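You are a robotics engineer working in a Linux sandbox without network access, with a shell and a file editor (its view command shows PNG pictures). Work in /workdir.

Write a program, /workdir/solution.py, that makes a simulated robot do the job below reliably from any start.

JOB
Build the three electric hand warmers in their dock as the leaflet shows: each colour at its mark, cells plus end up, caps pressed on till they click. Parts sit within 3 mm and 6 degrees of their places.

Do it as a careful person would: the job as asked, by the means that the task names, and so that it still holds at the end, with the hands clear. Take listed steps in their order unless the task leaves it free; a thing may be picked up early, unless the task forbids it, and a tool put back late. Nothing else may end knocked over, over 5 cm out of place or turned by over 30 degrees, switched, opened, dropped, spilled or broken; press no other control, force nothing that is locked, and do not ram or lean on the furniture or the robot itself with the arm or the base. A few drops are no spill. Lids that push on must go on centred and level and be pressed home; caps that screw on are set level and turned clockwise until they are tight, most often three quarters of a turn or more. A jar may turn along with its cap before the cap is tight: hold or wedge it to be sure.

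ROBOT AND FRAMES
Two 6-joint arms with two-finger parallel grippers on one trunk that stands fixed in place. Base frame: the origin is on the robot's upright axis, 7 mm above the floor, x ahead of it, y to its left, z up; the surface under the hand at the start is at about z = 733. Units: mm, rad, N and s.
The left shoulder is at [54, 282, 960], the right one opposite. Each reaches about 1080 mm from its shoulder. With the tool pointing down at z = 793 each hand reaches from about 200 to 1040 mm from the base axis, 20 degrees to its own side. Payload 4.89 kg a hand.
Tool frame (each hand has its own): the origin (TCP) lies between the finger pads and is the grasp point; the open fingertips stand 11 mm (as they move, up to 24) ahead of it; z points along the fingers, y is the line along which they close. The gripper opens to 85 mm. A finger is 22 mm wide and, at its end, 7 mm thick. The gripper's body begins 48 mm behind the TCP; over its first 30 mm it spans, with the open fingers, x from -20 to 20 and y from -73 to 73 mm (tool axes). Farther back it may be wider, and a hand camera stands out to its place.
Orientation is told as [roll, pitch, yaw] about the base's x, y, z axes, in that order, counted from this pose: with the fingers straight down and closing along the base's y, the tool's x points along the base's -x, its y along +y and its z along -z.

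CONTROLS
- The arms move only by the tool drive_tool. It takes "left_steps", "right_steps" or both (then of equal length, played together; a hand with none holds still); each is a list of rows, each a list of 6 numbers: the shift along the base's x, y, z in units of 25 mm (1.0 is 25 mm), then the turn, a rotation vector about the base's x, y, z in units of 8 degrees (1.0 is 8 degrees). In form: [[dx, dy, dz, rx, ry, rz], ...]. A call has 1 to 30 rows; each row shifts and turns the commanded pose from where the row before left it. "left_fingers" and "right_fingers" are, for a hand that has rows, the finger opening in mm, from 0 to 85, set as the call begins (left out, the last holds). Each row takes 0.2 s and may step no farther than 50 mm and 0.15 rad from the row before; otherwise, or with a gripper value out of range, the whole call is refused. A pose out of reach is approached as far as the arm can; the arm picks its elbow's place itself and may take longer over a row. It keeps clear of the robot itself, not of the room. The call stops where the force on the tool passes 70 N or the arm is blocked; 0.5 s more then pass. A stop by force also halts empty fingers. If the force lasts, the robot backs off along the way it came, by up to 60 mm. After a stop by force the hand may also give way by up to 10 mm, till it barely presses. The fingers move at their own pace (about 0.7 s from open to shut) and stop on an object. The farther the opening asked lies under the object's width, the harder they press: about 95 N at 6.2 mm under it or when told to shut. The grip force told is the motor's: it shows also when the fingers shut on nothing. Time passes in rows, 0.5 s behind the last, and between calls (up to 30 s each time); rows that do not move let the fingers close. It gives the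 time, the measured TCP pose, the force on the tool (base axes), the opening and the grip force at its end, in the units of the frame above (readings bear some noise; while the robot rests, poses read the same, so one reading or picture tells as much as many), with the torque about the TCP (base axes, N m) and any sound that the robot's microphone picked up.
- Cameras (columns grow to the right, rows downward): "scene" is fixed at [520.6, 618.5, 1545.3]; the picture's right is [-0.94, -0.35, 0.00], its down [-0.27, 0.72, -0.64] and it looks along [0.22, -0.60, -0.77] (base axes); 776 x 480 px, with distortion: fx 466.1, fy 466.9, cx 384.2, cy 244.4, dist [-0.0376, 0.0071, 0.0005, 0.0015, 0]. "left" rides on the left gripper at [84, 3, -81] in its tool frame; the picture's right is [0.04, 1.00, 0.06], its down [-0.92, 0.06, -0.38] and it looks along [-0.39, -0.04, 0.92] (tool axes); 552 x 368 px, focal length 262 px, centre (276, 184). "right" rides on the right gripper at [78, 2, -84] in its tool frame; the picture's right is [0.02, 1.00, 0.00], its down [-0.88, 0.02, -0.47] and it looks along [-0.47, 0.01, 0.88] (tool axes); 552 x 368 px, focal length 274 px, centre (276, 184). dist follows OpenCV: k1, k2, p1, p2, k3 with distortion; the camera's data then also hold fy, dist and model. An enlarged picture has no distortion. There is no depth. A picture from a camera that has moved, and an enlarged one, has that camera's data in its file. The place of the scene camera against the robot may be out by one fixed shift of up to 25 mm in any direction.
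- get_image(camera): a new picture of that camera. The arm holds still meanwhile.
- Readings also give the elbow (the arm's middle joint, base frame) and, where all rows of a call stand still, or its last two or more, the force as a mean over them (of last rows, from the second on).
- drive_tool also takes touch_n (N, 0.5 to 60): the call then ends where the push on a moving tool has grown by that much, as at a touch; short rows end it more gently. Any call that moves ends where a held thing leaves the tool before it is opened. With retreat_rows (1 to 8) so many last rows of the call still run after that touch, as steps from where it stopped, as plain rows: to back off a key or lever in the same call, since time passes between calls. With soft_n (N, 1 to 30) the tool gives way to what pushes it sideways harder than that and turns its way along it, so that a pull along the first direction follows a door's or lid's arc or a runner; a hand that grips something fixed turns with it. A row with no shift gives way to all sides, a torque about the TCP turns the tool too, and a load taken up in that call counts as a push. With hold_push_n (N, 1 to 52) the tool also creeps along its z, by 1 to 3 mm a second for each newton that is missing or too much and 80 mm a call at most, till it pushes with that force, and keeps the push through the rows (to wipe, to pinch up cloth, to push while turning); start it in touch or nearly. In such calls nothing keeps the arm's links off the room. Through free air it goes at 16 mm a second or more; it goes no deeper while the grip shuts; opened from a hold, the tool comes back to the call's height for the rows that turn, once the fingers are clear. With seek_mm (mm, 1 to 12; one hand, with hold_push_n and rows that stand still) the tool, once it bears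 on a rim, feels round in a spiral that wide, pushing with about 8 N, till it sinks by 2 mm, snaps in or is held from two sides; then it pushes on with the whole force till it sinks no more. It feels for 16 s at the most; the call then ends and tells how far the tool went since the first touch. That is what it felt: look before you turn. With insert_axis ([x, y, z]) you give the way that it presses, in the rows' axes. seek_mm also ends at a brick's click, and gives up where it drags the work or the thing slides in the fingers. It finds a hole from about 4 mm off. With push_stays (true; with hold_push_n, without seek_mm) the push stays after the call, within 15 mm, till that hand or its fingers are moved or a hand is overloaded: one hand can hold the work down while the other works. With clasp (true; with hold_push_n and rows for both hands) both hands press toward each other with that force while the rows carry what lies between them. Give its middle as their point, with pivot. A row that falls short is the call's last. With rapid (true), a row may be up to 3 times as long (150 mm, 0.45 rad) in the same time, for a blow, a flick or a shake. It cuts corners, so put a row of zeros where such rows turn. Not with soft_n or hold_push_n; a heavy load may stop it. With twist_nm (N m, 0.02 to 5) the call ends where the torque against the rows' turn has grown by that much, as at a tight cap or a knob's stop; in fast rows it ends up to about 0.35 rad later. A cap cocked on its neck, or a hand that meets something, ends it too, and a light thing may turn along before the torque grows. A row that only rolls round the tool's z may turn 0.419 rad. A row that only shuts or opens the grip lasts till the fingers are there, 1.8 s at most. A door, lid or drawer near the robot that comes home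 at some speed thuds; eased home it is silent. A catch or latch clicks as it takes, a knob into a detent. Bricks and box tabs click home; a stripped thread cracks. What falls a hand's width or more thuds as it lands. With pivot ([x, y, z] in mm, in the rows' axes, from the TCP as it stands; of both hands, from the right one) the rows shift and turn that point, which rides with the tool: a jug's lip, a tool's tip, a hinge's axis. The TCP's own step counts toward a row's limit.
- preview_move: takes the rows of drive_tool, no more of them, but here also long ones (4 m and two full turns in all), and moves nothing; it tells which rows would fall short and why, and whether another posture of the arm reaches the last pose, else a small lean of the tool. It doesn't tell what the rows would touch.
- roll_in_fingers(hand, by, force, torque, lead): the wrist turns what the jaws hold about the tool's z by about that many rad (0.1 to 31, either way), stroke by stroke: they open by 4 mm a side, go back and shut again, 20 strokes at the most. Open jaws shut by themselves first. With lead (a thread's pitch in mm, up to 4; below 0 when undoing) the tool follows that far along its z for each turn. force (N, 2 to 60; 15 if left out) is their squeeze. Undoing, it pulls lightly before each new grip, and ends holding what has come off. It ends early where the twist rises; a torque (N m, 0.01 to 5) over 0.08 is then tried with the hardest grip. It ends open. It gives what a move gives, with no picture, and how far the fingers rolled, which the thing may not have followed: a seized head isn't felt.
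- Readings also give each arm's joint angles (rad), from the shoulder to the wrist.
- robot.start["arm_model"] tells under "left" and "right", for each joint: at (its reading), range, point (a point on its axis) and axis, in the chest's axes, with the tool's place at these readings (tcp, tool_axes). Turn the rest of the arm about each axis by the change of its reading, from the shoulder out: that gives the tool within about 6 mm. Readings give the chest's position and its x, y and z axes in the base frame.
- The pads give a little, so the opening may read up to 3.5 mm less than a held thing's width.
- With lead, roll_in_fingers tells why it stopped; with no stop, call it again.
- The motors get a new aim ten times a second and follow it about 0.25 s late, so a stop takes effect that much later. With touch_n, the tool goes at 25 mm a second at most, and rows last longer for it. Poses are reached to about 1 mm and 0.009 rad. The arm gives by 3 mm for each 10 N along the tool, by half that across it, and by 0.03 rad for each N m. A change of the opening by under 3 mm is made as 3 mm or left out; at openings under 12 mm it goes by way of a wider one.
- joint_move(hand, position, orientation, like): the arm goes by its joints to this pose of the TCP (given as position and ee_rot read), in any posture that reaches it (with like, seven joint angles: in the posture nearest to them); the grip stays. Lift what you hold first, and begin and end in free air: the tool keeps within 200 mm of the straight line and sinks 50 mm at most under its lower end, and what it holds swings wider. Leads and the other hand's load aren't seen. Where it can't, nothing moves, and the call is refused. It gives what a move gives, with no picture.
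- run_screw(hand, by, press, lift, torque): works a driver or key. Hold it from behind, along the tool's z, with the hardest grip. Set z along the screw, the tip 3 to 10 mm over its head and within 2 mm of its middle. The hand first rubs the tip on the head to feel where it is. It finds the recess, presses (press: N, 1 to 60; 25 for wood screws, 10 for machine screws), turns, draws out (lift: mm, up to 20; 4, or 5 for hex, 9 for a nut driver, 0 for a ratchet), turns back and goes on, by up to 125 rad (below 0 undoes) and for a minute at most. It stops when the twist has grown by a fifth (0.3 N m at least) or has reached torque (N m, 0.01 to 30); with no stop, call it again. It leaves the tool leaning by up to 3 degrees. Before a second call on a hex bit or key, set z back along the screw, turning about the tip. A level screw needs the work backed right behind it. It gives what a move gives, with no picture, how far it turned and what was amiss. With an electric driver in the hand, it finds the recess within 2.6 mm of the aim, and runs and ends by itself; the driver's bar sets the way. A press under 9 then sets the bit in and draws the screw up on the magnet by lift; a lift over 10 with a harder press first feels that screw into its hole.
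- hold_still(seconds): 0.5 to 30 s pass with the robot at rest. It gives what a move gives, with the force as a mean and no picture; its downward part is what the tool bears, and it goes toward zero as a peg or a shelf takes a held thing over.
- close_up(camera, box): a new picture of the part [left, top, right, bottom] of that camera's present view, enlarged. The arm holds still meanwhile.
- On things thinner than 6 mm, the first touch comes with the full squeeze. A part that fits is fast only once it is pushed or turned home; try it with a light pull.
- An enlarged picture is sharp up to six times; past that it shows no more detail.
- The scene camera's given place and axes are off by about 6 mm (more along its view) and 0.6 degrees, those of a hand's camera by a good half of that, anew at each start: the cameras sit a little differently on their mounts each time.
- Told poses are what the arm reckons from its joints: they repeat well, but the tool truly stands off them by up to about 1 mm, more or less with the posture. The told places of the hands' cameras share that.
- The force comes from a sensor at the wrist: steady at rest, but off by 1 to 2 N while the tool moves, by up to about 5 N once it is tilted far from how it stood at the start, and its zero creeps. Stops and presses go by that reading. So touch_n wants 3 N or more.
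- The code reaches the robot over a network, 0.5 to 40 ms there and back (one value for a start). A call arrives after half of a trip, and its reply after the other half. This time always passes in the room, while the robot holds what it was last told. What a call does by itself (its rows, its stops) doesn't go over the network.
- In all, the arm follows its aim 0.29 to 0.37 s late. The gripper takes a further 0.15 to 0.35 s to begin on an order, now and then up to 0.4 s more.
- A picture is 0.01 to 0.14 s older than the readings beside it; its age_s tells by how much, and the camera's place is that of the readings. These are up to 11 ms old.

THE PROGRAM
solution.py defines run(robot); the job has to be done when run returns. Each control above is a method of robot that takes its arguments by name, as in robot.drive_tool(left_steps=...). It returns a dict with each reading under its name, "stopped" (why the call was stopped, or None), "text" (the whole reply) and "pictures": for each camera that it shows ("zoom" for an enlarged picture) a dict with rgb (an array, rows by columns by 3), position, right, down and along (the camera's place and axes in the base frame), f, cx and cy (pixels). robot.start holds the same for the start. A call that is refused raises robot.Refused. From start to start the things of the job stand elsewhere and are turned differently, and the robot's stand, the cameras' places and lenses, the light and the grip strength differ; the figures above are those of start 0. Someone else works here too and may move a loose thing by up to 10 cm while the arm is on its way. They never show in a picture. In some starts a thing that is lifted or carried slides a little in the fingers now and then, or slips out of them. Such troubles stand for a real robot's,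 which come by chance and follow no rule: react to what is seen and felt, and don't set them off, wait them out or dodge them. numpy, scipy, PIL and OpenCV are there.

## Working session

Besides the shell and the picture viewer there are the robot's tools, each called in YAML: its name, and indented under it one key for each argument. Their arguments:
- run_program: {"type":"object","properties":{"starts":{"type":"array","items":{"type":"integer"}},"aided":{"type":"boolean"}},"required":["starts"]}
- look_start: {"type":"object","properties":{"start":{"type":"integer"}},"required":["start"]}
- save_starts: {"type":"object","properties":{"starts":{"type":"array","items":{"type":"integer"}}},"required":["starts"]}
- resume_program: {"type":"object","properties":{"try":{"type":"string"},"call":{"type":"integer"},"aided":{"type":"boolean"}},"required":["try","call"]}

Start 0 reads:
clock: 0.0
left_position: [533.4, 266.5, 1002.3]
left_ee_rot: [0.0, 0.0, 0.0]
left_contact_force: [0.0, 0.0, 0.0]
left_wrist_torque: [0.0, 0.0, 0.0]
left_opening: 85.2
left_finger_force: 0.1
left_joint angles: [0.04, 0.031, 0.0, 1.906, 1.937, 1.571, 0.04]
left_elbow: [73.2, 412.2, 1385.0]
right_position: [599.8, -240.2, 1026.4]
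right_ee_rot: [0.0, 0.002, 0.0]
right_contact_force: [0.0, 0.0, 0.0]
right_wrist_torque: [0.0, 0.0, 0.0]
right_opening: 85.2
right_finger_force: 0.0
right_joint angles: [0.084, 0.182, 0.0, 1.672, 1.852, 1.571, 0.084]
right_elbow: [136.2, -407.1, 1377.8]
chest position: [-0.2, 0.1, 960.1]
chest axes: [[1.0, -0.0001, 0.0], [0.0001, 1.0, 0.0], [0.0, 0.0, 1.0]]
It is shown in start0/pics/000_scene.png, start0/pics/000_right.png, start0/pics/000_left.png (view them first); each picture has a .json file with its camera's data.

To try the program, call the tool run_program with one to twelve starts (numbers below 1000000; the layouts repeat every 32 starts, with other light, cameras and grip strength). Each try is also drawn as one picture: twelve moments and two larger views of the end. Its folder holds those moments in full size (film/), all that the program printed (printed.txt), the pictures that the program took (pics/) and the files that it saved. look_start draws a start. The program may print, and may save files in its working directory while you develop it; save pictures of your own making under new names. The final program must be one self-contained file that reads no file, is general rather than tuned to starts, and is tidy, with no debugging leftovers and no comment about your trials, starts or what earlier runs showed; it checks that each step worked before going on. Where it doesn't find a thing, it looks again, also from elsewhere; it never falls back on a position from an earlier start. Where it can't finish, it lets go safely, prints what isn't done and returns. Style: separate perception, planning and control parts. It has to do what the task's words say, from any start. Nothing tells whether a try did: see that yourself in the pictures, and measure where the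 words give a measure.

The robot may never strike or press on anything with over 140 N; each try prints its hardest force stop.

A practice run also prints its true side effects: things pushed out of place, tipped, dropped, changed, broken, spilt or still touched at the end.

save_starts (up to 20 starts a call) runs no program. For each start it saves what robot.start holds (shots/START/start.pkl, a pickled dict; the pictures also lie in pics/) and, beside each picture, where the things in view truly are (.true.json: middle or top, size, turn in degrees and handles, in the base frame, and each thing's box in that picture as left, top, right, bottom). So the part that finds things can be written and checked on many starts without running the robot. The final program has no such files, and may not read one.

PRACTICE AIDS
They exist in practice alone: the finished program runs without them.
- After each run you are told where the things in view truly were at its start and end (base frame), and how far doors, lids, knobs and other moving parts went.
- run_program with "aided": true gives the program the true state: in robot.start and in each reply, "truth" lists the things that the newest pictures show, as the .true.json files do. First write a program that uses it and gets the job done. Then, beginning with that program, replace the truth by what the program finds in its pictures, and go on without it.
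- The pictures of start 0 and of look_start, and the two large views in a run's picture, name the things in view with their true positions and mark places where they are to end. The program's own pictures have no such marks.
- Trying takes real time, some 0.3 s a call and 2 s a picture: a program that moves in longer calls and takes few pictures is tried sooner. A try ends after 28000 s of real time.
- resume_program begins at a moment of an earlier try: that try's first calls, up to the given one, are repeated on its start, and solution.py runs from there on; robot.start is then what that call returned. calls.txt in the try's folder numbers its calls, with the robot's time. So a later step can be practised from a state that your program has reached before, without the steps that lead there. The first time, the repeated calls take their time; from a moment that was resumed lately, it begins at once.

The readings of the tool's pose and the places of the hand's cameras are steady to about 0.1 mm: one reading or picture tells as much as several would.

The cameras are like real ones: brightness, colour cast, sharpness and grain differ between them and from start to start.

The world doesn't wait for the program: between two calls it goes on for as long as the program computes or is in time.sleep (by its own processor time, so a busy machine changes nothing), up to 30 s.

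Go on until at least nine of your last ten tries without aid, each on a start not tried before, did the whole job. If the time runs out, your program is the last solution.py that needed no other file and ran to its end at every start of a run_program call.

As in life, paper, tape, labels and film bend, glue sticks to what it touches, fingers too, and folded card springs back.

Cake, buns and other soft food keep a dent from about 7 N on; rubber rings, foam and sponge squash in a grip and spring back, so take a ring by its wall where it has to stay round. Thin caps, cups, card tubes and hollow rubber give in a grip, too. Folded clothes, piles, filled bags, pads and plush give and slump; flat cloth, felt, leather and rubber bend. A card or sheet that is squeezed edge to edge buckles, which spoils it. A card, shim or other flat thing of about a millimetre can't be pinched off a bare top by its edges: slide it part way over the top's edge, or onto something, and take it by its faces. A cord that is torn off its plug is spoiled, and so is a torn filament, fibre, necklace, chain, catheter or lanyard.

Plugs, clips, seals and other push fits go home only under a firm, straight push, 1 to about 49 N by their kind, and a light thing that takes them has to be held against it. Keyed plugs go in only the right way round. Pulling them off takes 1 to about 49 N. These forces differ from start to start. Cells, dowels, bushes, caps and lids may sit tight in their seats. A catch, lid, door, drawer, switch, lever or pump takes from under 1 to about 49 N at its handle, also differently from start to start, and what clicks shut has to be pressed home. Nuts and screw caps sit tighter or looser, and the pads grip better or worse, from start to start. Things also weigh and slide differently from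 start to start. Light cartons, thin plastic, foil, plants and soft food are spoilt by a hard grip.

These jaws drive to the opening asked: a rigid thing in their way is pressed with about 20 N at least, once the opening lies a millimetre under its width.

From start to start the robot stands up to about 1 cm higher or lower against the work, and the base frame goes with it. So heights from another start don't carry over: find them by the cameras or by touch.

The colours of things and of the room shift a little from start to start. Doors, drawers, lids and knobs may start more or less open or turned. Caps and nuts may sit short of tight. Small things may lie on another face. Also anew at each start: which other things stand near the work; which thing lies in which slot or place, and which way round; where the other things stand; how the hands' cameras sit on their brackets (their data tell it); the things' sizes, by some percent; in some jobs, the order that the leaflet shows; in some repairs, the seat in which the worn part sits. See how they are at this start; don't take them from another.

```bash
cd /workdir && ls -laR . | head -50 && cat start0/pics/*.json; nproc; free -g; python3 -c "import cv2, numpy, scipy; print(cv2.__version__, numpy.__version__, scipy.__version__)"; pip list 2>/dev/null
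```

```text
.:
total 16
drwxr-xr-x  4 agent agent 4096 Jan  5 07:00 .
drwxr-xr-x 22 root  root  4096 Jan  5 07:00 ..
drwxr-xr-x  2 agent agent 4096 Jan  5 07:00 pics
drwxr-xr-x  3 agent agent 4096 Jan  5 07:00 start0

./pics:
total 8
drwxr-xr-x 2 agent agent 4096 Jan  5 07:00 .
drwxr-xr-x 4 agent agent 4096 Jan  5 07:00 ..

./start0:
total 12
drwxr-xr-x 3 agent agent 4096 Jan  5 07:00 .
drwxr-xr-x 4 agent agent 4096 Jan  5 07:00 ..
drwxr-xr-x 2 agent agent 4096 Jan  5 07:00 pics

./start0/pics:
total 968
drwxr-xr-x 2 agent agent   4096 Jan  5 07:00 .
drwxr-xr-x 3 agent agent   4096 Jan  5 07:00 ..
-rw-r--r-- 1 agent agent    196 Jan  1  1970 000_left.json
-rw-r--r-- 1 agent agent 264821 Jan  1  1970 000_left.png
-rw-r--r-- 1 agent agent    195 Jan  1  1970 000_right.json
-rw-r--r-- 1 agent agent 242218 Jan  1  1970 000_right.png
-rw-r--r-- 1 agent agent    274 Jan  1  1970 000_scene.json
-rw-r--r-- 1 agent agent 455835 Jan  1  1970 000_scene.png
{"position": [448.6, 270.3, 1083.5], "right": [-0.0453, 0.9973, -0.0581], "down": [0.9217, 0.0641, 0.3826], "along": [0.3853, -0.0362, -0.922], "f": 261.5, "cx": 276.0, "cy": 184.0, "age_s": 0.05}{"position": [521.8, -238.3, 1110.7], "right": [-0.0218, 0.9998, 0.0008], "down": [0.884, 0.0189, 0.4672], "along": [0.467, 0.0109, -0.8842], "f": 273.9, "cx": 276.0, "cy": 184.0, "age_s": 0.049}{"position": [520.6, 618.5, 1545.3], "right": [-0.9366, -0.3505, 0.0], "down": [-0.2696, 0.7203, -0.6391], "along": [0.224, -0.5985, -0.7691], "f": 466.1, "cx": 384.2, "cy": 244.4, "fy": 466.9, "dist": [-0.0376, 0.0071, 0.0005, 0.0015, 0], "model": "radial", "age_s": 0.054}2
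               total        used        free      shared  buff/cache   available
Mem:               3           0           3           0           0           3
Swap:              0           0           0
4.12.0 2.3.5 1.16.1
```

View /workdir/start0/pics/000_scene.png

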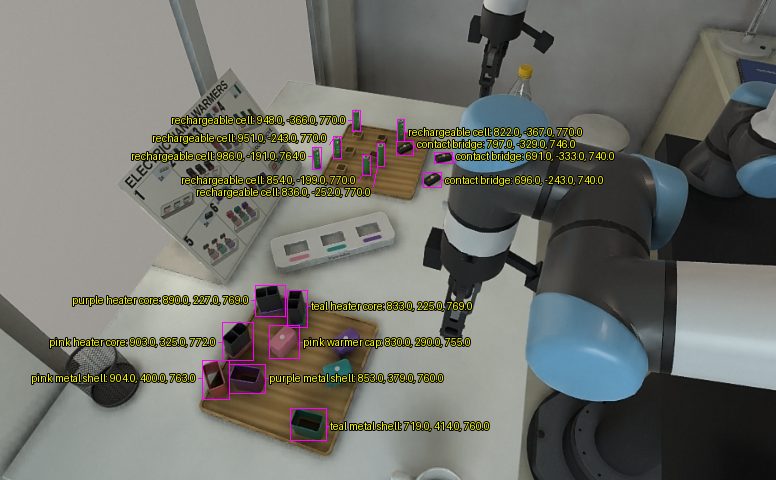

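View /workdir/start0/pics/000_right.png

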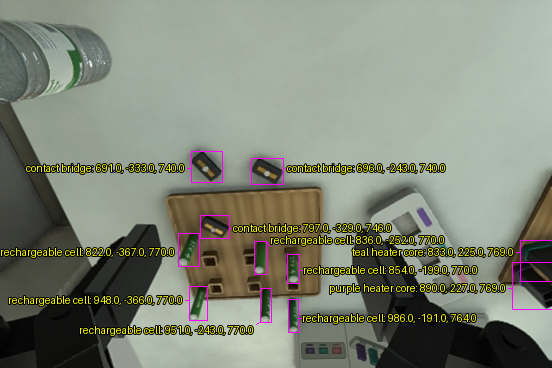

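View /workdir/start0/pics/000_left.png

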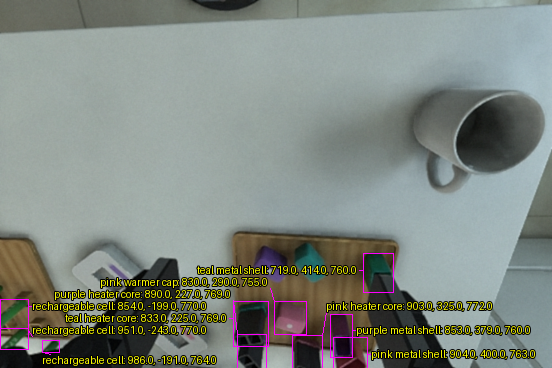

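save_starts:
  starts: [0,1,2,3,4,5,6,7,8,9,10,11]

```text
shots/0: start.pkl, pics/000_scene.true.json, pics/000_right.true.json, pics/000_left.true.json
shots/1: start.pkl, pics/000_scene.true.json, pics/000_right.true.json, pics/000_left.true.json
shots/2: start.pkl, pics/000_scene.true.json, pics/000_right.true.json, pics/000_left.true.json
shots/3: start.pkl, pics/000_scene.true.json, pics/000_right.true.json, pics/000_left.true.json
shots/4: start.pkl, pics/000_scene.true.json, pics/000_right.true.json, pics/000_left.true.json
shots/5: start.pkl, pics/000_scene.true.json, pics/000_right.true.json, pics/000_left.true.json
shots/6: start.pkl, pics/000_scene.true.json, pics/000_right.true.json, pics/000_left.true.json
shots/7: start.pkl, pics/000_scene.true.json, pics/000_right.true.json, pics/000_left.true.json
shots/8: start.pkl, pics/000_scene.true.json, pics/000_right.true.json, pics/000_left.true.json
shots/9: start.pkl, pics/000_scene.true.json, pics/000_right.true.json, pics/000_left.true.json
shots/10: start.pkl, pics/000_scene.true.json, pics/000_right.true.json, pics/000_left.true.json
shots/11: start.pkl, pics/000_scene.true.json, pics/000_right.true.json, pics/000_left.true.json
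```

```bash
cd /workdir && ls -R shots/0 && cat shots/0/pics/000_scene.true.json; echo; cat shots/0/pics/000_left.true.json; echo; python3 -c "
import pickle
d=pickle.load(open('shots/0/start.pkl','rb'))
for k,v in d.items():
    if k=='pictures':
        for c,p in v.items():
            print(c,{a:(b if a!='rgb' else b.shape) for a,b in p.items()})
    else: print(k,repr(v))
"
```

```text
shots/0:
pics
start.pkl

shots/0/pics:
000_left.json
000_left.png
000_left.true.json
000_right.json
000_right.png
000_right.true.json
000_scene.json
000_scene.png
000_scene.true.json
{"time_s": 0.0, "things": [{"name": "pink heater core", "centre": [903.0, 325.0, 772.0], "size": [49.0, 29.0, 61.0], "yaw": 75.0, "tilt": 9, "foot_top_z": [738.0, 805.0], "box": [222, 322, 253, 360]}, {"name": "pink metal shell", "centre": [904.0, 400.0, 763.0], "size": [49.0, 29.0, 42.0], "yaw": -44.0, "tilt": 7, "foot_top_z": [739.0, 787.0], "box": [202, 360, 229, 399]}, {"name": "rechargeable cell", "centre": [986.0, -191.0, 764.0], "size": [17.0, 17.0, 62.0], "yaw": -7.0, "tilt": 0, "foot_top_z": [733.0, 795.0], "box": [312, 147, 321, 169]}, {"name": "rechargeable cell", "centre": [951.0, -243.0, 770.0], "size": [17.0, 17.0, 62.0], "yaw": -25.0, "tilt": 0, "foot_top_z": [739.0, 801.0], "box": [333, 136, 341, 158]}, {"name": "contact bridge", "centre": [696.0, -243.0, 740.0], "size": [43.0, 23.0, 14.0], "yaw": -119.0, "tilt": 0, "foot_top_z": [733.0, 747.0], "box": [423, 172, 441, 187]}, {"name": "teal heater core", "centre": [833.0, 225.0, 769.0], "size": [49.0, 29.0, 61.0], "yaw": -72.0, "tilt": 0, "foot_top_z": [739.0, 800.0], "box": [287, 290, 307, 327]}, {"name": "teal metal shell", "centre": [719.0, 414.0, 760.0], "size": [49.0, 29.0, 42.0], "yaw": 5.0, "tilt": 0, "foot_top_z": [739.0, 781.0],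 "box": [290, 408, 326, 440]}, {"name": "rechargeable cell", "centre": [948.0, -366.0, 770.0], "size": [17.0, 17.0, 62.0], "yaw": -173.0, "tilt": 0, "foot_top_z": [739.0, 801.0], "box": [352, 110, 360, 131]}, {"name": "rechargeable cell", "centre": [854.0, -199.0, 770.0], "size": [17.0, 17.0, 62.0], "yaw": 37.0, "tilt": 0, "foot_top_z": [739.0, 801.0], "box": [362, 155, 370, 175]}, {"name": "contact bridge", "centre": [691.0, -333.0, 740.0], "size": [43.0, 23.0, 14.0], "yaw": 39.0, "tilt": 0, "foot_top_z": [733.0, 747.0], "box": [434, 152, 452, 163]}, {"name": "purple heater core", "centre": [890.0, 227.0, 769.0], "size": [49.0, 29.0, 61.0], "yaw": 34.0, "tilt": 0, "foot_top_z": [739.0, 800.0], "box": [255, 285, 285, 316]}, {"name": "purple metal shell", "centre": [853.0, 379.0, 760.0], "size": [49.0, 29.0, 42.0], "yaw": 11.0, "tilt": 0, "foot_top_z": [739.0, 781.0], "box": [229, 364, 265, 393]}, {"name": "rechargeable cell", "centre": [836.0, -252.0, 770.0], "size": [17.0, 17.0, 62.0], "yaw": 92.0, "tilt": 0, "foot_top_z": [739.0, 801.0], "box": [377, 143, 384, 166]}, {"name": "rechargeable cell", "centre": [822.0, -367.0, 770.0], "size": [17.0, 17.0, 62.0], "yaw": -13.0, "tilt": 0, "foot_top_z": [739.0, 801.0], "box": [397, 119, 404, 141]}, {"name": "contact bridge", "centre": [797.0, -329.0, 746.0], "size": [43.0, 23.0, 14.0], "yaw": -123.0, "tilt": 0, "foot_top_z": [739.0, 753.0], "box": [396, 141, 413, 155]}, {"name": "pink warmer cap", "centre": [830.0, 290.0, 755.0], "size": [49.0, 29.0, 32.0], "yaw": -106.0, "tilt": 0, "foot_top_z": [739.0, 771.0], "box": [269, 325, 299, 358]}]}
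{"time_s": 0.0, "things": [{"name": "pink heater core", "centre": [903.0, 325.0, 772.0], "size": [49.0, 29.0, 61.0], "yaw": 75.0, "tilt": 9, "foot_top_z": [738.0, 805.0], "box": [292, 335, 322, 368]}, {"name": "pink metal shell", "centre": [904.0, 400.0, 763.0], "size": [49.0, 29.0, 42.0], "yaw": -44.0, "tilt": 7, "foot_top_z": [739.0, 787.0], "box": [333, 337, 367, 368]}, {"name": "rechargeable cell", "centre": [986.0, -191.0, 764.0], "size": [17.0, 17.0, 62.0], "yaw": -7.0, "tilt": 0, "foot_top_z": [733.0, 795.0], "box": [42, 340, 59, 352]}, {"name": "rechargeable cell", "centre": [951.0, -243.0, 770.0], "size": [17.0, 17.0, 62.0], "yaw": -25.0, "tilt": 0, "foot_top_z": [739.0, 801.0], "box": [0, 328, 28, 349]}, {"name": "contact bridge", "centre": [696.0, -243.0, 740.0], "size": [43.0, 23.0, 14.0], "yaw": -119.0, "tilt": 0, "foot_top_z": [733.0, 747.0]}, {"name": "teal heater core", "centre": [833.0, 225.0, 769.0], "size": [49.0, 29.0, 61.0], "yaw": -72.0, "tilt": 0, "foot_top_z": [739.0, 800.0], "box": [233, 301, 268, 346]}, {"name": "teal metal shell", "centre": [719.0, 414.0, 760.0], "size": [49.0, 29.0, 42.0], "yaw": 5.0, "tilt": 0, "foot_top_z": [739.0, 781.0], "box": [363, 253, 393, 292]}, {"name": "rechargeable cell", "centre": [948.0, -366.0, 770.0], "size": [17.0, 17.0, 62.0], "yaw": -173.0, "tilt": 0, "foot_top_z": [739.0, 801.0]}, {"name": "rechargeable cell", "centre": [854.0, -199.0, 770.0], "size": [17.0, 17.0, 62.0], "yaw": 37.0, "tilt": 0, "foot_top_z": [739.0, 801.0], "box": [0, 299, 28, 328]}, {"name": "contact bridge", "centre": [691.0, -333.0, 740.0], "size": [43.0, 23.0, 14.0], "yaw": 39.0, "tilt": 0, "foot_top_z": [733.0, 747.0]}, {"name": "purple heater core", "centre": [890.0, 227.0, 769.0], "size": [49.0, 29.0, 61.0], "yaw": 34.0, "tilt": 0, "foot_top_z":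 [739.0, 800.0], "box": [237, 334, 266, 368]}, {"name": "purple metal shell", "centre": [853.0, 379.0, 760.0], "size": [49.0, 29.0, 42.0], "yaw": 11.0, "tilt": 0, "foot_top_z": [739.0, 781.0], "box": [330, 314, 352, 357]}, {"name": "rechargeable cell", "centre": [836.0, -252.0, 770.0], "size": [17.0, 17.0, 62.0], "yaw": 92.0, "tilt": 0, "foot_top_z": [739.0, 801.0]}, {"name": "rechargeable cell", "centre": [822.0, -367.0, 770.0], "size": [17.0, 17.0, 62.0], "yaw": -13.0, "tilt": 0, "foot_top_z": [739.0, 801.0]}, {"name": "contact bridge", "centre": [797.0, -329.0, 746.0], "size": [43.0, 23.0, 14.0], "yaw": -123.0, "tilt": 0, "foot_top_z": [739.0, 753.0]}, {"name": "pink warmer cap", "centre": [830.0, 290.0, 755.0], "size": [49.0, 29.0, 32.0], "yaw": -106.0, "tilt": 0, "foot_top_z": [739.0, 771.0], "box": [274, 301, 306, 334]}]}
stopped None
text 'clock: 0.0\nleft_position: [533.4, 266.5, 1002.3]\nleft_ee_rot: [0.0, 0.0, 0.0]\nleft_contact_force: [0.0, 0.0, 0.0]\nleft_wrist_torque: [0.0, 0.0, 0.0]\nleft_opening: 85.2\nleft_finger_force: 0.1\nleft_joint angles: [0.04, 0.031, 0.0, 1.906, 1.937, 1.571, 0.04]\nleft_elbow: [73.2, 412.2, 1385.0]\nright_position: [599.8, -240.2, 1026.4]\nright_ee_rot: [0.0, 0.002, 0.0]\nright_contact_force: [0.0, 0.0, 0.0]\nright_wrist_torque: [0.0, 0.0, 0.0]\nright_opening: 85.2\nright_finger_force: 0.0\nright_joint angles: [0.084, 0.182, 0.0, 1.672, 1.852, 1.571, 0.084]\nright_elbow: [136.2, -407.1, 1377.8]\nchest position: [-0.2, 0.1, 960.1]\nchest axes: [[1.0, -0.0001, 0.0], [0.0001, 1.0, 0.0], [0.0, 0.0, 1.0]]'
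clock 0.0
left_position [533.4, 266.5, 1002.3]
left_ee_rot [0.0, 0.0, 0.0]
left_contact_force [0.0, 0.0, 0.0]
left_wrist_torque [0.0, 0.0, 0.0]
left_opening 85.2
left_finger_force 0.1
left_joint angles [0.04, 0.031, 0.0, 1.906, 1.937, 1.571, 0.04]
left_elbow [73.2, 412.2, 1385.0]
right_position [599.8, -240.2, 1026.4]
right_ee_rot [0.0, 0.002, 0.0]
right_contact_force [0.0, 0.0, 0.0]
right_wrist_torque [0.0, 0.0, 0.0]
right_opening 85.2
right_finger_force 0.0
right_joint angles [0.084, 0.182, 0.0, 1.672, 1.852, 1.571, 0.084]
right_elbow [136.2, -407.1, 1377.8]
chest position [-0.2, 0.1, 960.1]
chest axes [[1.0, -0.0001, 0.0], [0.0001, 1.0, 0.0], [0.0, 0.0, 1.0]]
scene {'position': array([ 520.6,  618.5, 1545.3]), 'right': array([-0.9366, -0.3505,  0.    ]), 'down': array([-0.2696,  0.7203, -0.6391]), 'along': array([ 0.224 , -0.5985, -0.7691]), 'f': 466.1, 'cx': 384.2, 'cy': 244.4, 'fy': 466.9, 'dist': array([-0.0376,  0.0071,  0.0005,  0.0015,  0.    ]), 'model': 'radial', 'age_s': 0.054, 'rgb': (480, 776, 3)}
right {'position': array([ 521.8, -238.3, 1110.7]), 'right': array([-2.180e-02,  9.998e-01,  8.000e-04]), 'down': array([0.884 , 0.0189, 0.4672]), 'along': array([ 0.467 ,  0.0109, -0.8842]), 'f': 273.9, 'cx': 276.0, 'cy': 184.0, 'age_s': 0.049, 'rgb': (368, 552, 3)}
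left {'position': array([ 448.6,  270.3, 1083.5]), 'right': array([-0.0453,  0.9973, -0.0581]), 'down': array([0.9217, 0.0641, 0.3826]), 'along': array([ 0.3853, -0.0362, -0.922 ]), 'f': 261.5, 'cx': 276.0, 'cy': 184.0, 'age_s': 0.05, 'rgb': (368, 552, 3)}
arm_model {'left': {'at': [0.04032, 0.03142, 0.0, 1.9059, 1.93732, 1.57062, 0.04014], 'range': [[-2.96706, 2.96706], [-1.65806, 1.95477], [0.0, 0.0], [0.03491, 2.86234], [-1.15192, 4.76475], [-2.96706, 2.96706], [-3.05433, 3.05433]], 'point': [[60.0, 420.0, 0.0], [54.4, 282.1, 0.0], [54.4, 282.1, 0.0], [73.0, 412.5, 424.8], [438.7, 397.7, 284.3], [433.6, 270.8, 284.3], [533.5, 266.8, 184.3]], 'axis': [[0.0, 0.0, -1.0], [0.0402, 0.9992, 0.0], [0.0, 0.0, 0.0], [0.0402, 0.9992, 0.0], [-0.0402, -0.9992, 0.0], [0.9992, -0.0402, 0.0001], [0.0, 0.0002, 1.0]], 'slides': [False, False, False, False, False, False, False], 'tcp': [533.5, 266.8, 42.3], 'tool_axes': [[-1.0, 0.0001, 0.0], [0.0001, 1.0, -0.0002], [0.0, -0.0002, -1.0]]}, 'right': {'at': [0.08343, 0.18186, 0.0, 1.67168, 1.85232, 1.57027, 0.08378], 'range': [[-2.96706, 2.96706], [-1.65806, 1.95477], [0.0, 0.0], [0.03491, 2.86234], [-1.15192, 4.76475], [-2.96706, 2.96706], [-3.05433, 3.05433]], 'point': [[60.0, -420.0, 0.0], [48.5, -282.5, 0.0], [48.5, -282.5, 0.0], [136.0, -406.6, 418.0], [511.2, -375.3, 308.6], [500.6, -248.7, 308.6], [600.1, -240.4, 208.5]], 'axis': [[0.0, 0.0, 1.0], [-0.0832, 0.9965, 0.0], [0.0, 0.0, 0.0], [-0.0832, 0.9965, 0.0], [0.0832, -0.9965, 0.0], [-0.9965, -0.0832, 0.0013], [-0.0013, 0.0004, -1.0]], 'slides': [False, False, False, False, False, False, False], 'tcp': [599.9, -240.3, 66.4], 'tool_axes': [[-1.0, 0.0005, 0.0013], [0.0005, 1.0, 0.0004], [-0.0013, 0.0004, -1.0]]}}
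```

```bash
cd /workdir && cat > solution.py <<'EOF'
import numpy as np, pickle, json
from PIL import Image
def run(robot):
    print(json.dumps(robot.start.get('truth'), indent=0)[:200])
    for t in robot.start.get('truth', []): print(t)
    out={}
    for n,b in dict(leaf=[100,60,330,290], leaf1=[110,120,240,230],leaf2=[170,60,300,180],leaf3=[160,160,290,290],dock=[265,195,405,285],left=[190,270,400,470], right=[300,100,460,210]).items():
        r=robot.close_up(camera='scene', box=b)
        p=r['pictures']['zoom']
        print(n,{k:(v if k!='rgb' else v.shape) for k,v in p.items()})
        print(r['text'][:300], r.get('clock'))
        for t in r.get('truth', []): print('   ',t)
        Image.fromarray(p['rgb']).save(n+'.png')
EOF
```

```text
(no output)
```

run_program:
  starts: [0]
  aided: true

```text
start 0: the program ran to its end; ended at 1 s after 7 calls; force stops 0; side effects: none; picture: runs/002_start0/film.png
truly, at the start (base frame, mm): pink heater core middle [903.0, 325.0, 772.0], turned 75.0 degrees; pink metal shell middle [904.0, 400.0, 763.0], turned -44.0 degrees; rechargeable cell middle [986.0, -191.0, 764.0], turned -7.0 degrees; rechargeable cell middle [951.0, -243.0, 770.0], turned -25.0 degrees; contact bridge middle [696.0, -243.0, 740.0], turned -119.0 degrees; teal heater core middle [833.0, 225.0, 769.0], turned -72.0 degrees; teal metal shell middle [719.0, 414.0, 760.0], turned 5.0 degrees; rechargeable cell middle [948.0, -366.0, 770.0], turned -173.0 degrees; rechargeable cell middle [854.0, -199.0, 770.0], turned 37.0 degrees; contact bridge middle [691.0, -333.0, 740.0], turned 39.0 degrees; purple heater core middle [890.0, 227.0, 769.0], turned 34.0 degrees; purple metal shell middle [853.0, 379.0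, 760.0], turned 11.0 degrees; rechargeable cell middle [836.0, -252.0, 770.0], turned 92.0 degrees; rechargeable cell middle [822.0, -367.0, 770.0], turned -13.0 degrees; contact bridge middle [797.0, -329.0, 746.0], turned -123.0 degrees; pink warmer cap middle [830.0, 290.0, 755.0], turned -106.0 degrees
truly, at the end (base frame, mm): pink heater core middle [903.0, 325.0, 772.0], turned 75.0 degrees; pink metal shell middle [904.0, 400.0, 763.0], turned -44.0 degrees; rechargeable cell middle [986.0, -191.0, 764.0], turned -7.0 degrees; rechargeable cell middle [951.0, -243.0, 770.0], turned -25.0 degrees; contact bridge middle [696.0, -243.0, 740.0], turned -119.0 degrees; teal heater core middle [833.0, 225.0, 769.0], turned -72.0 degrees; teal metal shell middle [719.0, 414.0, 760.0], turned 5.0 degrees; rechargeable cell middle [948.0, -366.0, 770.0], turned -173.0 degrees; rechargeable cell middle [854.0, -199.0, 770.0], turned 37.0 degrees; contact bridge middle [691.0, -333.0, 740.0], turned 39.0 degrees; purple heater core middle [890.0, 227.0, 769.0], turned 34.0 degrees; purple metal shell middle [853.0, 379.0, 760.0], turned 11.0 degrees; rechargeable cell middle [836.0, -252.0, 770.0], turned 92.0 degrees; rechargeable cell middle [822.0, -367.0, 770.0], turned -13.0 degrees; contact bridge middle [797.0, -329.0, 746.0], turned -123.0 degrees; pink warmer cap middle [830.0, 290.0, 755.0], turned -106.0 degrees
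407.0, 'cy': 630.2, 'age_s': 0.072, 'rgb': (481, 776, 3)}
4.35 times; it has an f, cx and cy of its own None
    {'name': 'pink heater core', 'centre': [903.0, 325.0, 772.0], 'size': [49.0, 29.0, 61.0], 'yaw': 75.0, 'tilt': 9, 'foot_top_z': [738.0, 805.0]}
    {'name': 'pink metal shell', 'centre': [904.0, 400.0, 763.0], 'size': [49.0, 29.0, 42.0], 'yaw': -44.0, 'tilt': 7, 'foot_top_z': [739.0, 787.0]}
    {'name': 'rechargeable cell', 'centre': [986.0, -191.0, 764.0], 'size': [17.0, 17.0, 62.0], 'yaw': -7.0, 'tilt': 0, 'foot_top_z': [733.0, 795.0]}
    {'name': 'rechargeable cell', 'centre': [951.0, -243.0, 770.0], 'size': [17.0, 17.0, 62.0], 'yaw': -25.0, 'tilt': 0, 'foot_top_z': [739.0, 801.0]}
    {'name': 'contact bridge', 'centre': [696.0, -243.0, 740.0], 'size': [43.0, 23.0, 14.0], 'yaw': -119.0, 'tilt': 0, 'foot_top_z': [733.0, 747.0]}
    {'name': 'teal heater core', 'centre': [833.0, 225.0, 769.0], 'size': [49.0, 29.0, 61.0], 'yaw': -72.0, 'tilt': 0, 'foot_top_z': [739.0, 800.0]}
    {'name': 'teal metal shell', 'centre': [719.0, 414.0, 760.0], 'size': [49.0, 29.0, 42.0], 'yaw': 5.0, 'tilt': 0, 'foot_top_z': [739.0, 781.0]}
    {'name': 'rechargeable cell', 'centre': [948.0, -366.0, 770.0], 'size': [17.0, 17.0, 62.0], 'yaw': -173.0, 'tilt': 0, 'foot_top_z': [739.0, 801.0]}
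    {'name': 'rechargeable cell', 'centre': [854.0, -199.0, 770.0], 'size': [17.0, 17.0, 62.0], 'yaw': 37.0, 'tilt': 0, 'foot_top_z': [739.0, 801.0]}
    {'name': 'contact bridge', 'centre': [691.0, -333.0, 740.0], 'size': [43.0, 23.0, 14.0], 'yaw': 39.0, 'tilt': 0, 'foot_top_z': [733.0, 747.0]}
    {'name': 'purple heater core', 'centre': [890.0, 227.0, 769.0], 'size': [49.0, 29.0, 61.0], 'yaw': 34.0, 'tilt': 0, 'foot_top_z': [739.0, 800.0]}
    {'name': 'purple metal shell', 'centre': [853.0, 379.0, 760.0], 'size': [49.0, 29.0, 42.0], 'yaw': 11.0, 'tilt': 0, 'foot_top_z': [739.0, 781.0]}
    {'name': 'rechargeable cell', 'centre': [836.0, -252.0, 770.0], 'size': [17.0, 17.0, 62.0], 'yaw': 92.0, 'tilt': 0, 'foot_top_z': [739.0, 801.0]}
    {'name': 'rechargeable cell', 'centre': [822.0, -367.0, 770.0], 'size': [17.0, 17.0, 62.0], 'yaw': -13.0, 'tilt': 0, 'foot_top_z': [739.0, 801.0]}
    {'name': 'contact bridge', 'centre': [797.0, -329.0, 746.0], 'size': [43.0, 23.0, 14.0], 'yaw': -123.0, 'tilt': 0, 'foot_top_z': [739.0, 753.0]}
    {'name': 'pink warmer cap', 'centre': [830.0, 290.0, 755.0], 'size': [49.0, 29.0, 32.0], 'yaw': -106.0, 'tilt': 0, 'foot_top_z': [739.0, 771.0]}
```

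```bash
cd /workdir && ls -R runs/002_start0; cat runs/002_start0/calls.txt; grep -v "'name'" runs/002_start0/printed.txt
```

```text
runs/002_start0:
calls.txt
dock.png
film
film.png
leaf.png
leaf1.png
leaf2.png
leaf3.png
left.png
pics
printed.txt
right.png
solution.py

runs/002_start0/film:
00_0s.png
01_0s.png
02_0s.png
03_0s.png
04_0s.png
05_0s.png
06_1s.png
07_1s.png
08_1s.png
09_1s.png
10_1s.png
11_1s.png

runs/002_start0/pics:
000_left.json
000_left.png
000_right.json
000_right.png
000_scene.json
000_scene.png
001_zoom.json
001_zoom.png
002_zoom.json
002_zoom.png
003_zoom.json
003_zoom.png
004_zoom.json
004_zoom.png
005_zoom.json
005_zoom.png
006_zoom.json
006_zoom.png
007_zoom.json
007_zoom.png
1 0.0 s close_up
2 0.2 s close_up
3 0.4 s close_up
4 0.6 s close_up
5 0.8 s close_up
6 1.0 s close_up
7 1.2 s close_up
[
{
"name": "pink heater core",
"centre": [
903.0,
325.0,
772.0
],
"size": [
49.0,
29.0,
61.0
],
"yaw": 75.0,
"tilt": 9,
"foot_top_z": [
738.0,
805.0
]
},
{
"name": "pink metal shell",
"centre": [
904
leaf {'position': array([ 520.6,  618.5, 1545.3]), 'right': array([-0.9366, -0.3505,  0.    ]), 'down': array([-0.2696,  0.7203, -0.6391]), 'along': array([ 0.224 , -0.5985, -0.7691]), 'f': 956.7, 'cx': 741.9, 'cy': 386.1, 'age_s': 0.084, 'rgb': (481, 776, 3)}
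2.05 times; it has an f, cx and cy of its own None
leaf1 {'position': array([ 520.6,  618.5, 1545.3]), 'right': array([-0.9366, -0.3505,  0.    ]), 'down': array([-0.2696,  0.7203, -0.6391]), 'along': array([ 0.224 , -0.5985, -0.7691]), 'f': 2002.1, 'cx': 1299.1, 'cy': 542.9, 'age_s': 0.084, 'rgb': (481, 776, 3)}
4.30 times; it has an f, cx and cy of its own None
leaf2 {'position': array([ 520.6,  618.5, 1545.3]), 'right': array([-0.9366, -0.3505,  0.    ]), 'down': array([-0.2696,  0.7203, -0.6391]), 'along': array([ 0.224 , -0.5985, -0.7691]), 'f': 1829.8, 'cx': 981.2, 'cy': 734.0, 'age_s': 0.054, 'rgb': (481, 776, 3)}
3.93 times; it has an f, cx and cy of its own None
leaf3 {'position': array([ 520.6,  618.5, 1545.3]), 'right': array([-0.9366, -0.3505,  0.    ]), 'down': array([-0.2696,  0.7203, -0.6391]), 'along': array([ 0.224 , -0.5985, -0.7691]), 'f': 1708.6, 'cx': 977.0, 'cy': 312.6, 'age_s': 0.043, 'rgb': (481, 776, 3)}
3.67 times; it has an f, cx and cy of its own None
dock {'position': array([ 520.6,  618.5, 1545.3]), 'right': array([-0.9366, -0.3505,  0.    ]), 'down': array([-0.2696,  0.7203, -0.6391]), 'along': array([ 0.224 , -0.5985, -0.7691]), 'f': 2485.3, 'cx': 651.6, 'cy': 264.0, 'age_s': 0.053, 'rgb': (481, 776, 3)}
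5.33 times; it has an f, cx and cy of its own None
left {'position': array([ 520.6,  618.5, 1545.3]), 'right': array([-0.9366, -0.3505,  0.    ]), 'down': array([-0.2696,  0.7203, -0.6391]), 'along': array([ 0.224 , -0.5985, -0.7691]), 'f': 1104.3, 'cx': 603.2, 'cy': -60.7, 'age_s': 0.072, 'rgb': (481, 776, 3)}
2.37 times; it has an f, cx and cy of its own None
right {'position': array([ 520.6,  618.5, 1545.3]), 'right': array([-0.9366, -0.3505,  0.    ]), 'down': array([-0.2696,  0.7203, -0.6391]), 'along': array([ 0.224 , -0.5985, -0.7691]), 'f': 2026.6, 'cx': 407.0, 'cy': 630.2, 'age_s': 0.072, 'rgb': (481, 776, 3)}
4.35 times; it has an f, cx and cy of its own None
```

View /workdir/runs/002_start0/leaf.png

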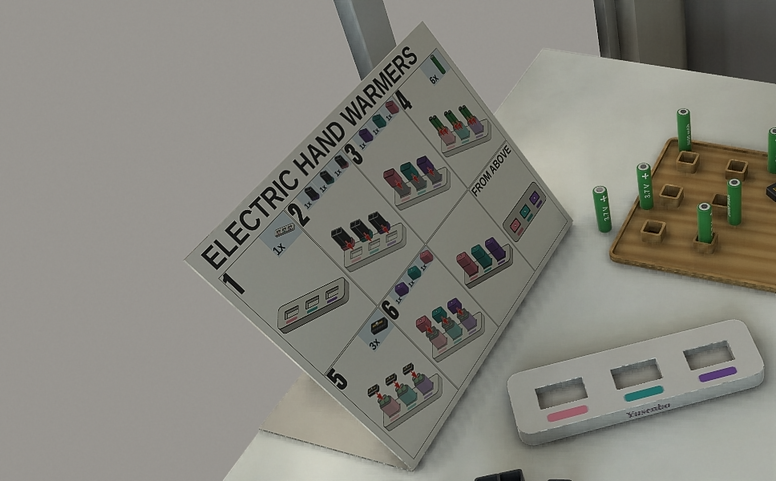

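View /workdir/runs/002_start0/left.png

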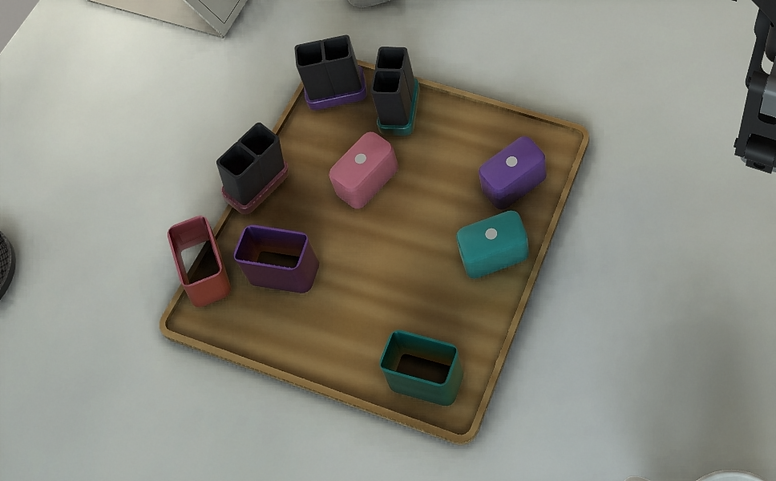

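View /workdir/runs/002_start0/right.png

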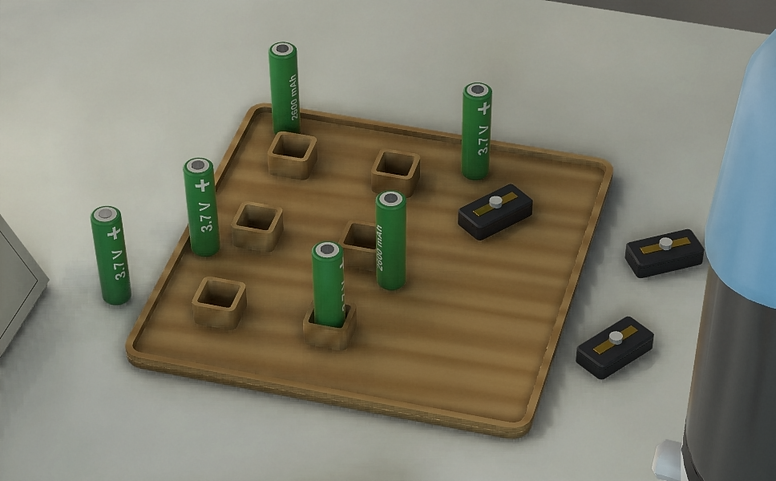

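View /workdir/runs/002_start0/dock.png

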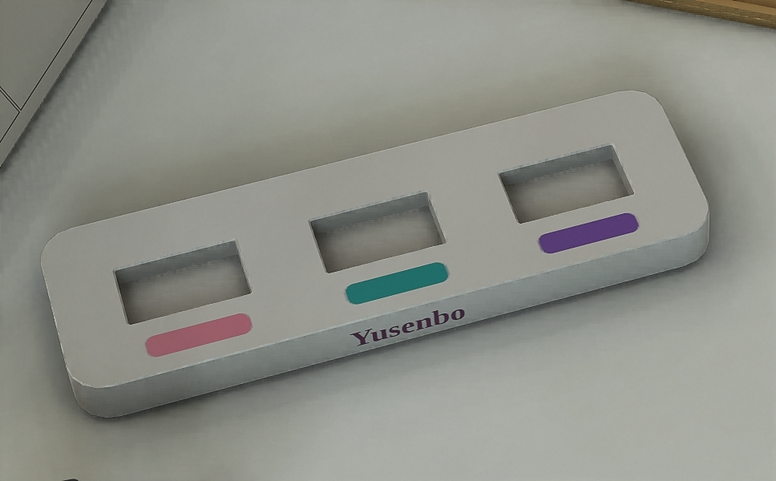

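```bash
cd /workdir && mkdir -p tmp && python3 -c "
import pickle, numpy as np, cv2
ims=[]
for s in range(12):
    d=pickle.load(open(f'shots/{s}/start.pkl','rb'))
    p=d['pictures']['scene']
    print(s,p['position'],p['along'],p['f'],p['rgb'].shape,d['left_position'],d['right_position'], d['pictures']['left']['f'], d['pictures']['right']['f'],d['pictures']['left']['rgb'].shape, 'dist' in d['pictures']['left'])
    ims.append(p['rgb'])
for k in range(3):
    a=np.vstack([np.hstack(ims[4*k:4*k+2]),np.hstack(ims[4*k+2:4*k+4])])
    cv2.imwrite(f'tmp/m{k}.png',a[...,::-1])
"
```

```text
0 [ 520.6  618.5 1545.3] [ 0.224  -0.5985 -0.7691] 466.1 (480, 776, 3) [533.4, 266.5, 1002.3] [599.8, -240.2, 1026.4] 261.5 273.9 (368, 552, 3) False
1 [ 328.  -621.5 1756.9] [ 0.3512  0.4857 -0.8005] 605.3 (480, 776, 3) [549.8, 242.6, 1053.8] [382.0, -631.7, 1001.9] 270.1 259.8 (368, 552, 3) False
2 [  684.4 -1052.9  1576.5] [ 0.0759  0.8215 -0.5651] 632.3 (480, 776, 3) [530.2, 182.7, 1005.7] [685.0, -270.7, 1028.1] 269.8 253.2 (368, 552, 3) False
3 [ 727.9 -834.8 1473.6] [ 0.0579  0.7732 -0.6315] 533.5 (480, 776, 3) [658.0, 281.4, 1028.7] [496.6, -260.0, 1071.8] 224.7 261.5 (368, 552, 3) False
4 [ 694.4 -459.1 1562.7] [ 0.1684  0.5775 -0.7988] 498.8 (480, 776, 3) [633.1, 343.6, 1062.9] [689.5, -281.7, 1021.1] 221.1 267.0 (368, 552, 3) False
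5 [ 495.2 -734.3 1372.6] [ 0.3828  0.6946 -0.6091] 536.4 (480, 776, 3) [566.7, 221.4, 1009.7] [602.3, -225.9, 1021.1] 223.8 228.0 (368, 552, 3) False
6 [ 463.   623.6 1403.4] [ 0.4031 -0.6745 -0.6185] 552.0 (480, 776, 3) [546.4, 125.0, 1050.6] [600.7, -336.1, 998.4] 228.8 242.6 (368, 552, 3) False
7 [ 572.   718.3 1372.3] [ 0.2691 -0.7729 -0.5746] 514.8 (480, 776, 3) [534.3, 170.2, 1067.2] [565.4, -363.2, 1027.1] 217.3 244.7 (368, 552, 3) False
8 [ 327.8 -806.1 1579.8] [ 0.4128  0.6424 -0.6457] 578.0 (480, 776, 3) [644.1, 242.4, 1037.6] [381.0, -620.4, 992.4] 224.6 269.1 (368, 552, 3) False
9 [ 668.8  400.8 1619.6] [ 0.044  -0.5499 -0.834 ] 443.2 (480, 776, 3) [556.6, 69.4, 1051.4] [493.7, -462.0, 1005.8] 252.8 250.8 (368, 552, 3) False
10 [ 652.7  403.  1539.1] [ 0.1228 -0.6323 -0.7649] 476.0 (480, 776, 3) [559.6, 28.3, 1075.5] [566.2, -550.8, 1003.2] 247.9 245.4 (368, 552, 3) False
11 [ 193.   819.7 2255.8] [ 0.3147 -0.4833 -0.8169] 645.0 (480, 776, 3) [534.7, 167.9, 1000.8] [675.7, -350.3, 1012.1] 246.7 237.6 (368, 552, 3) False
```

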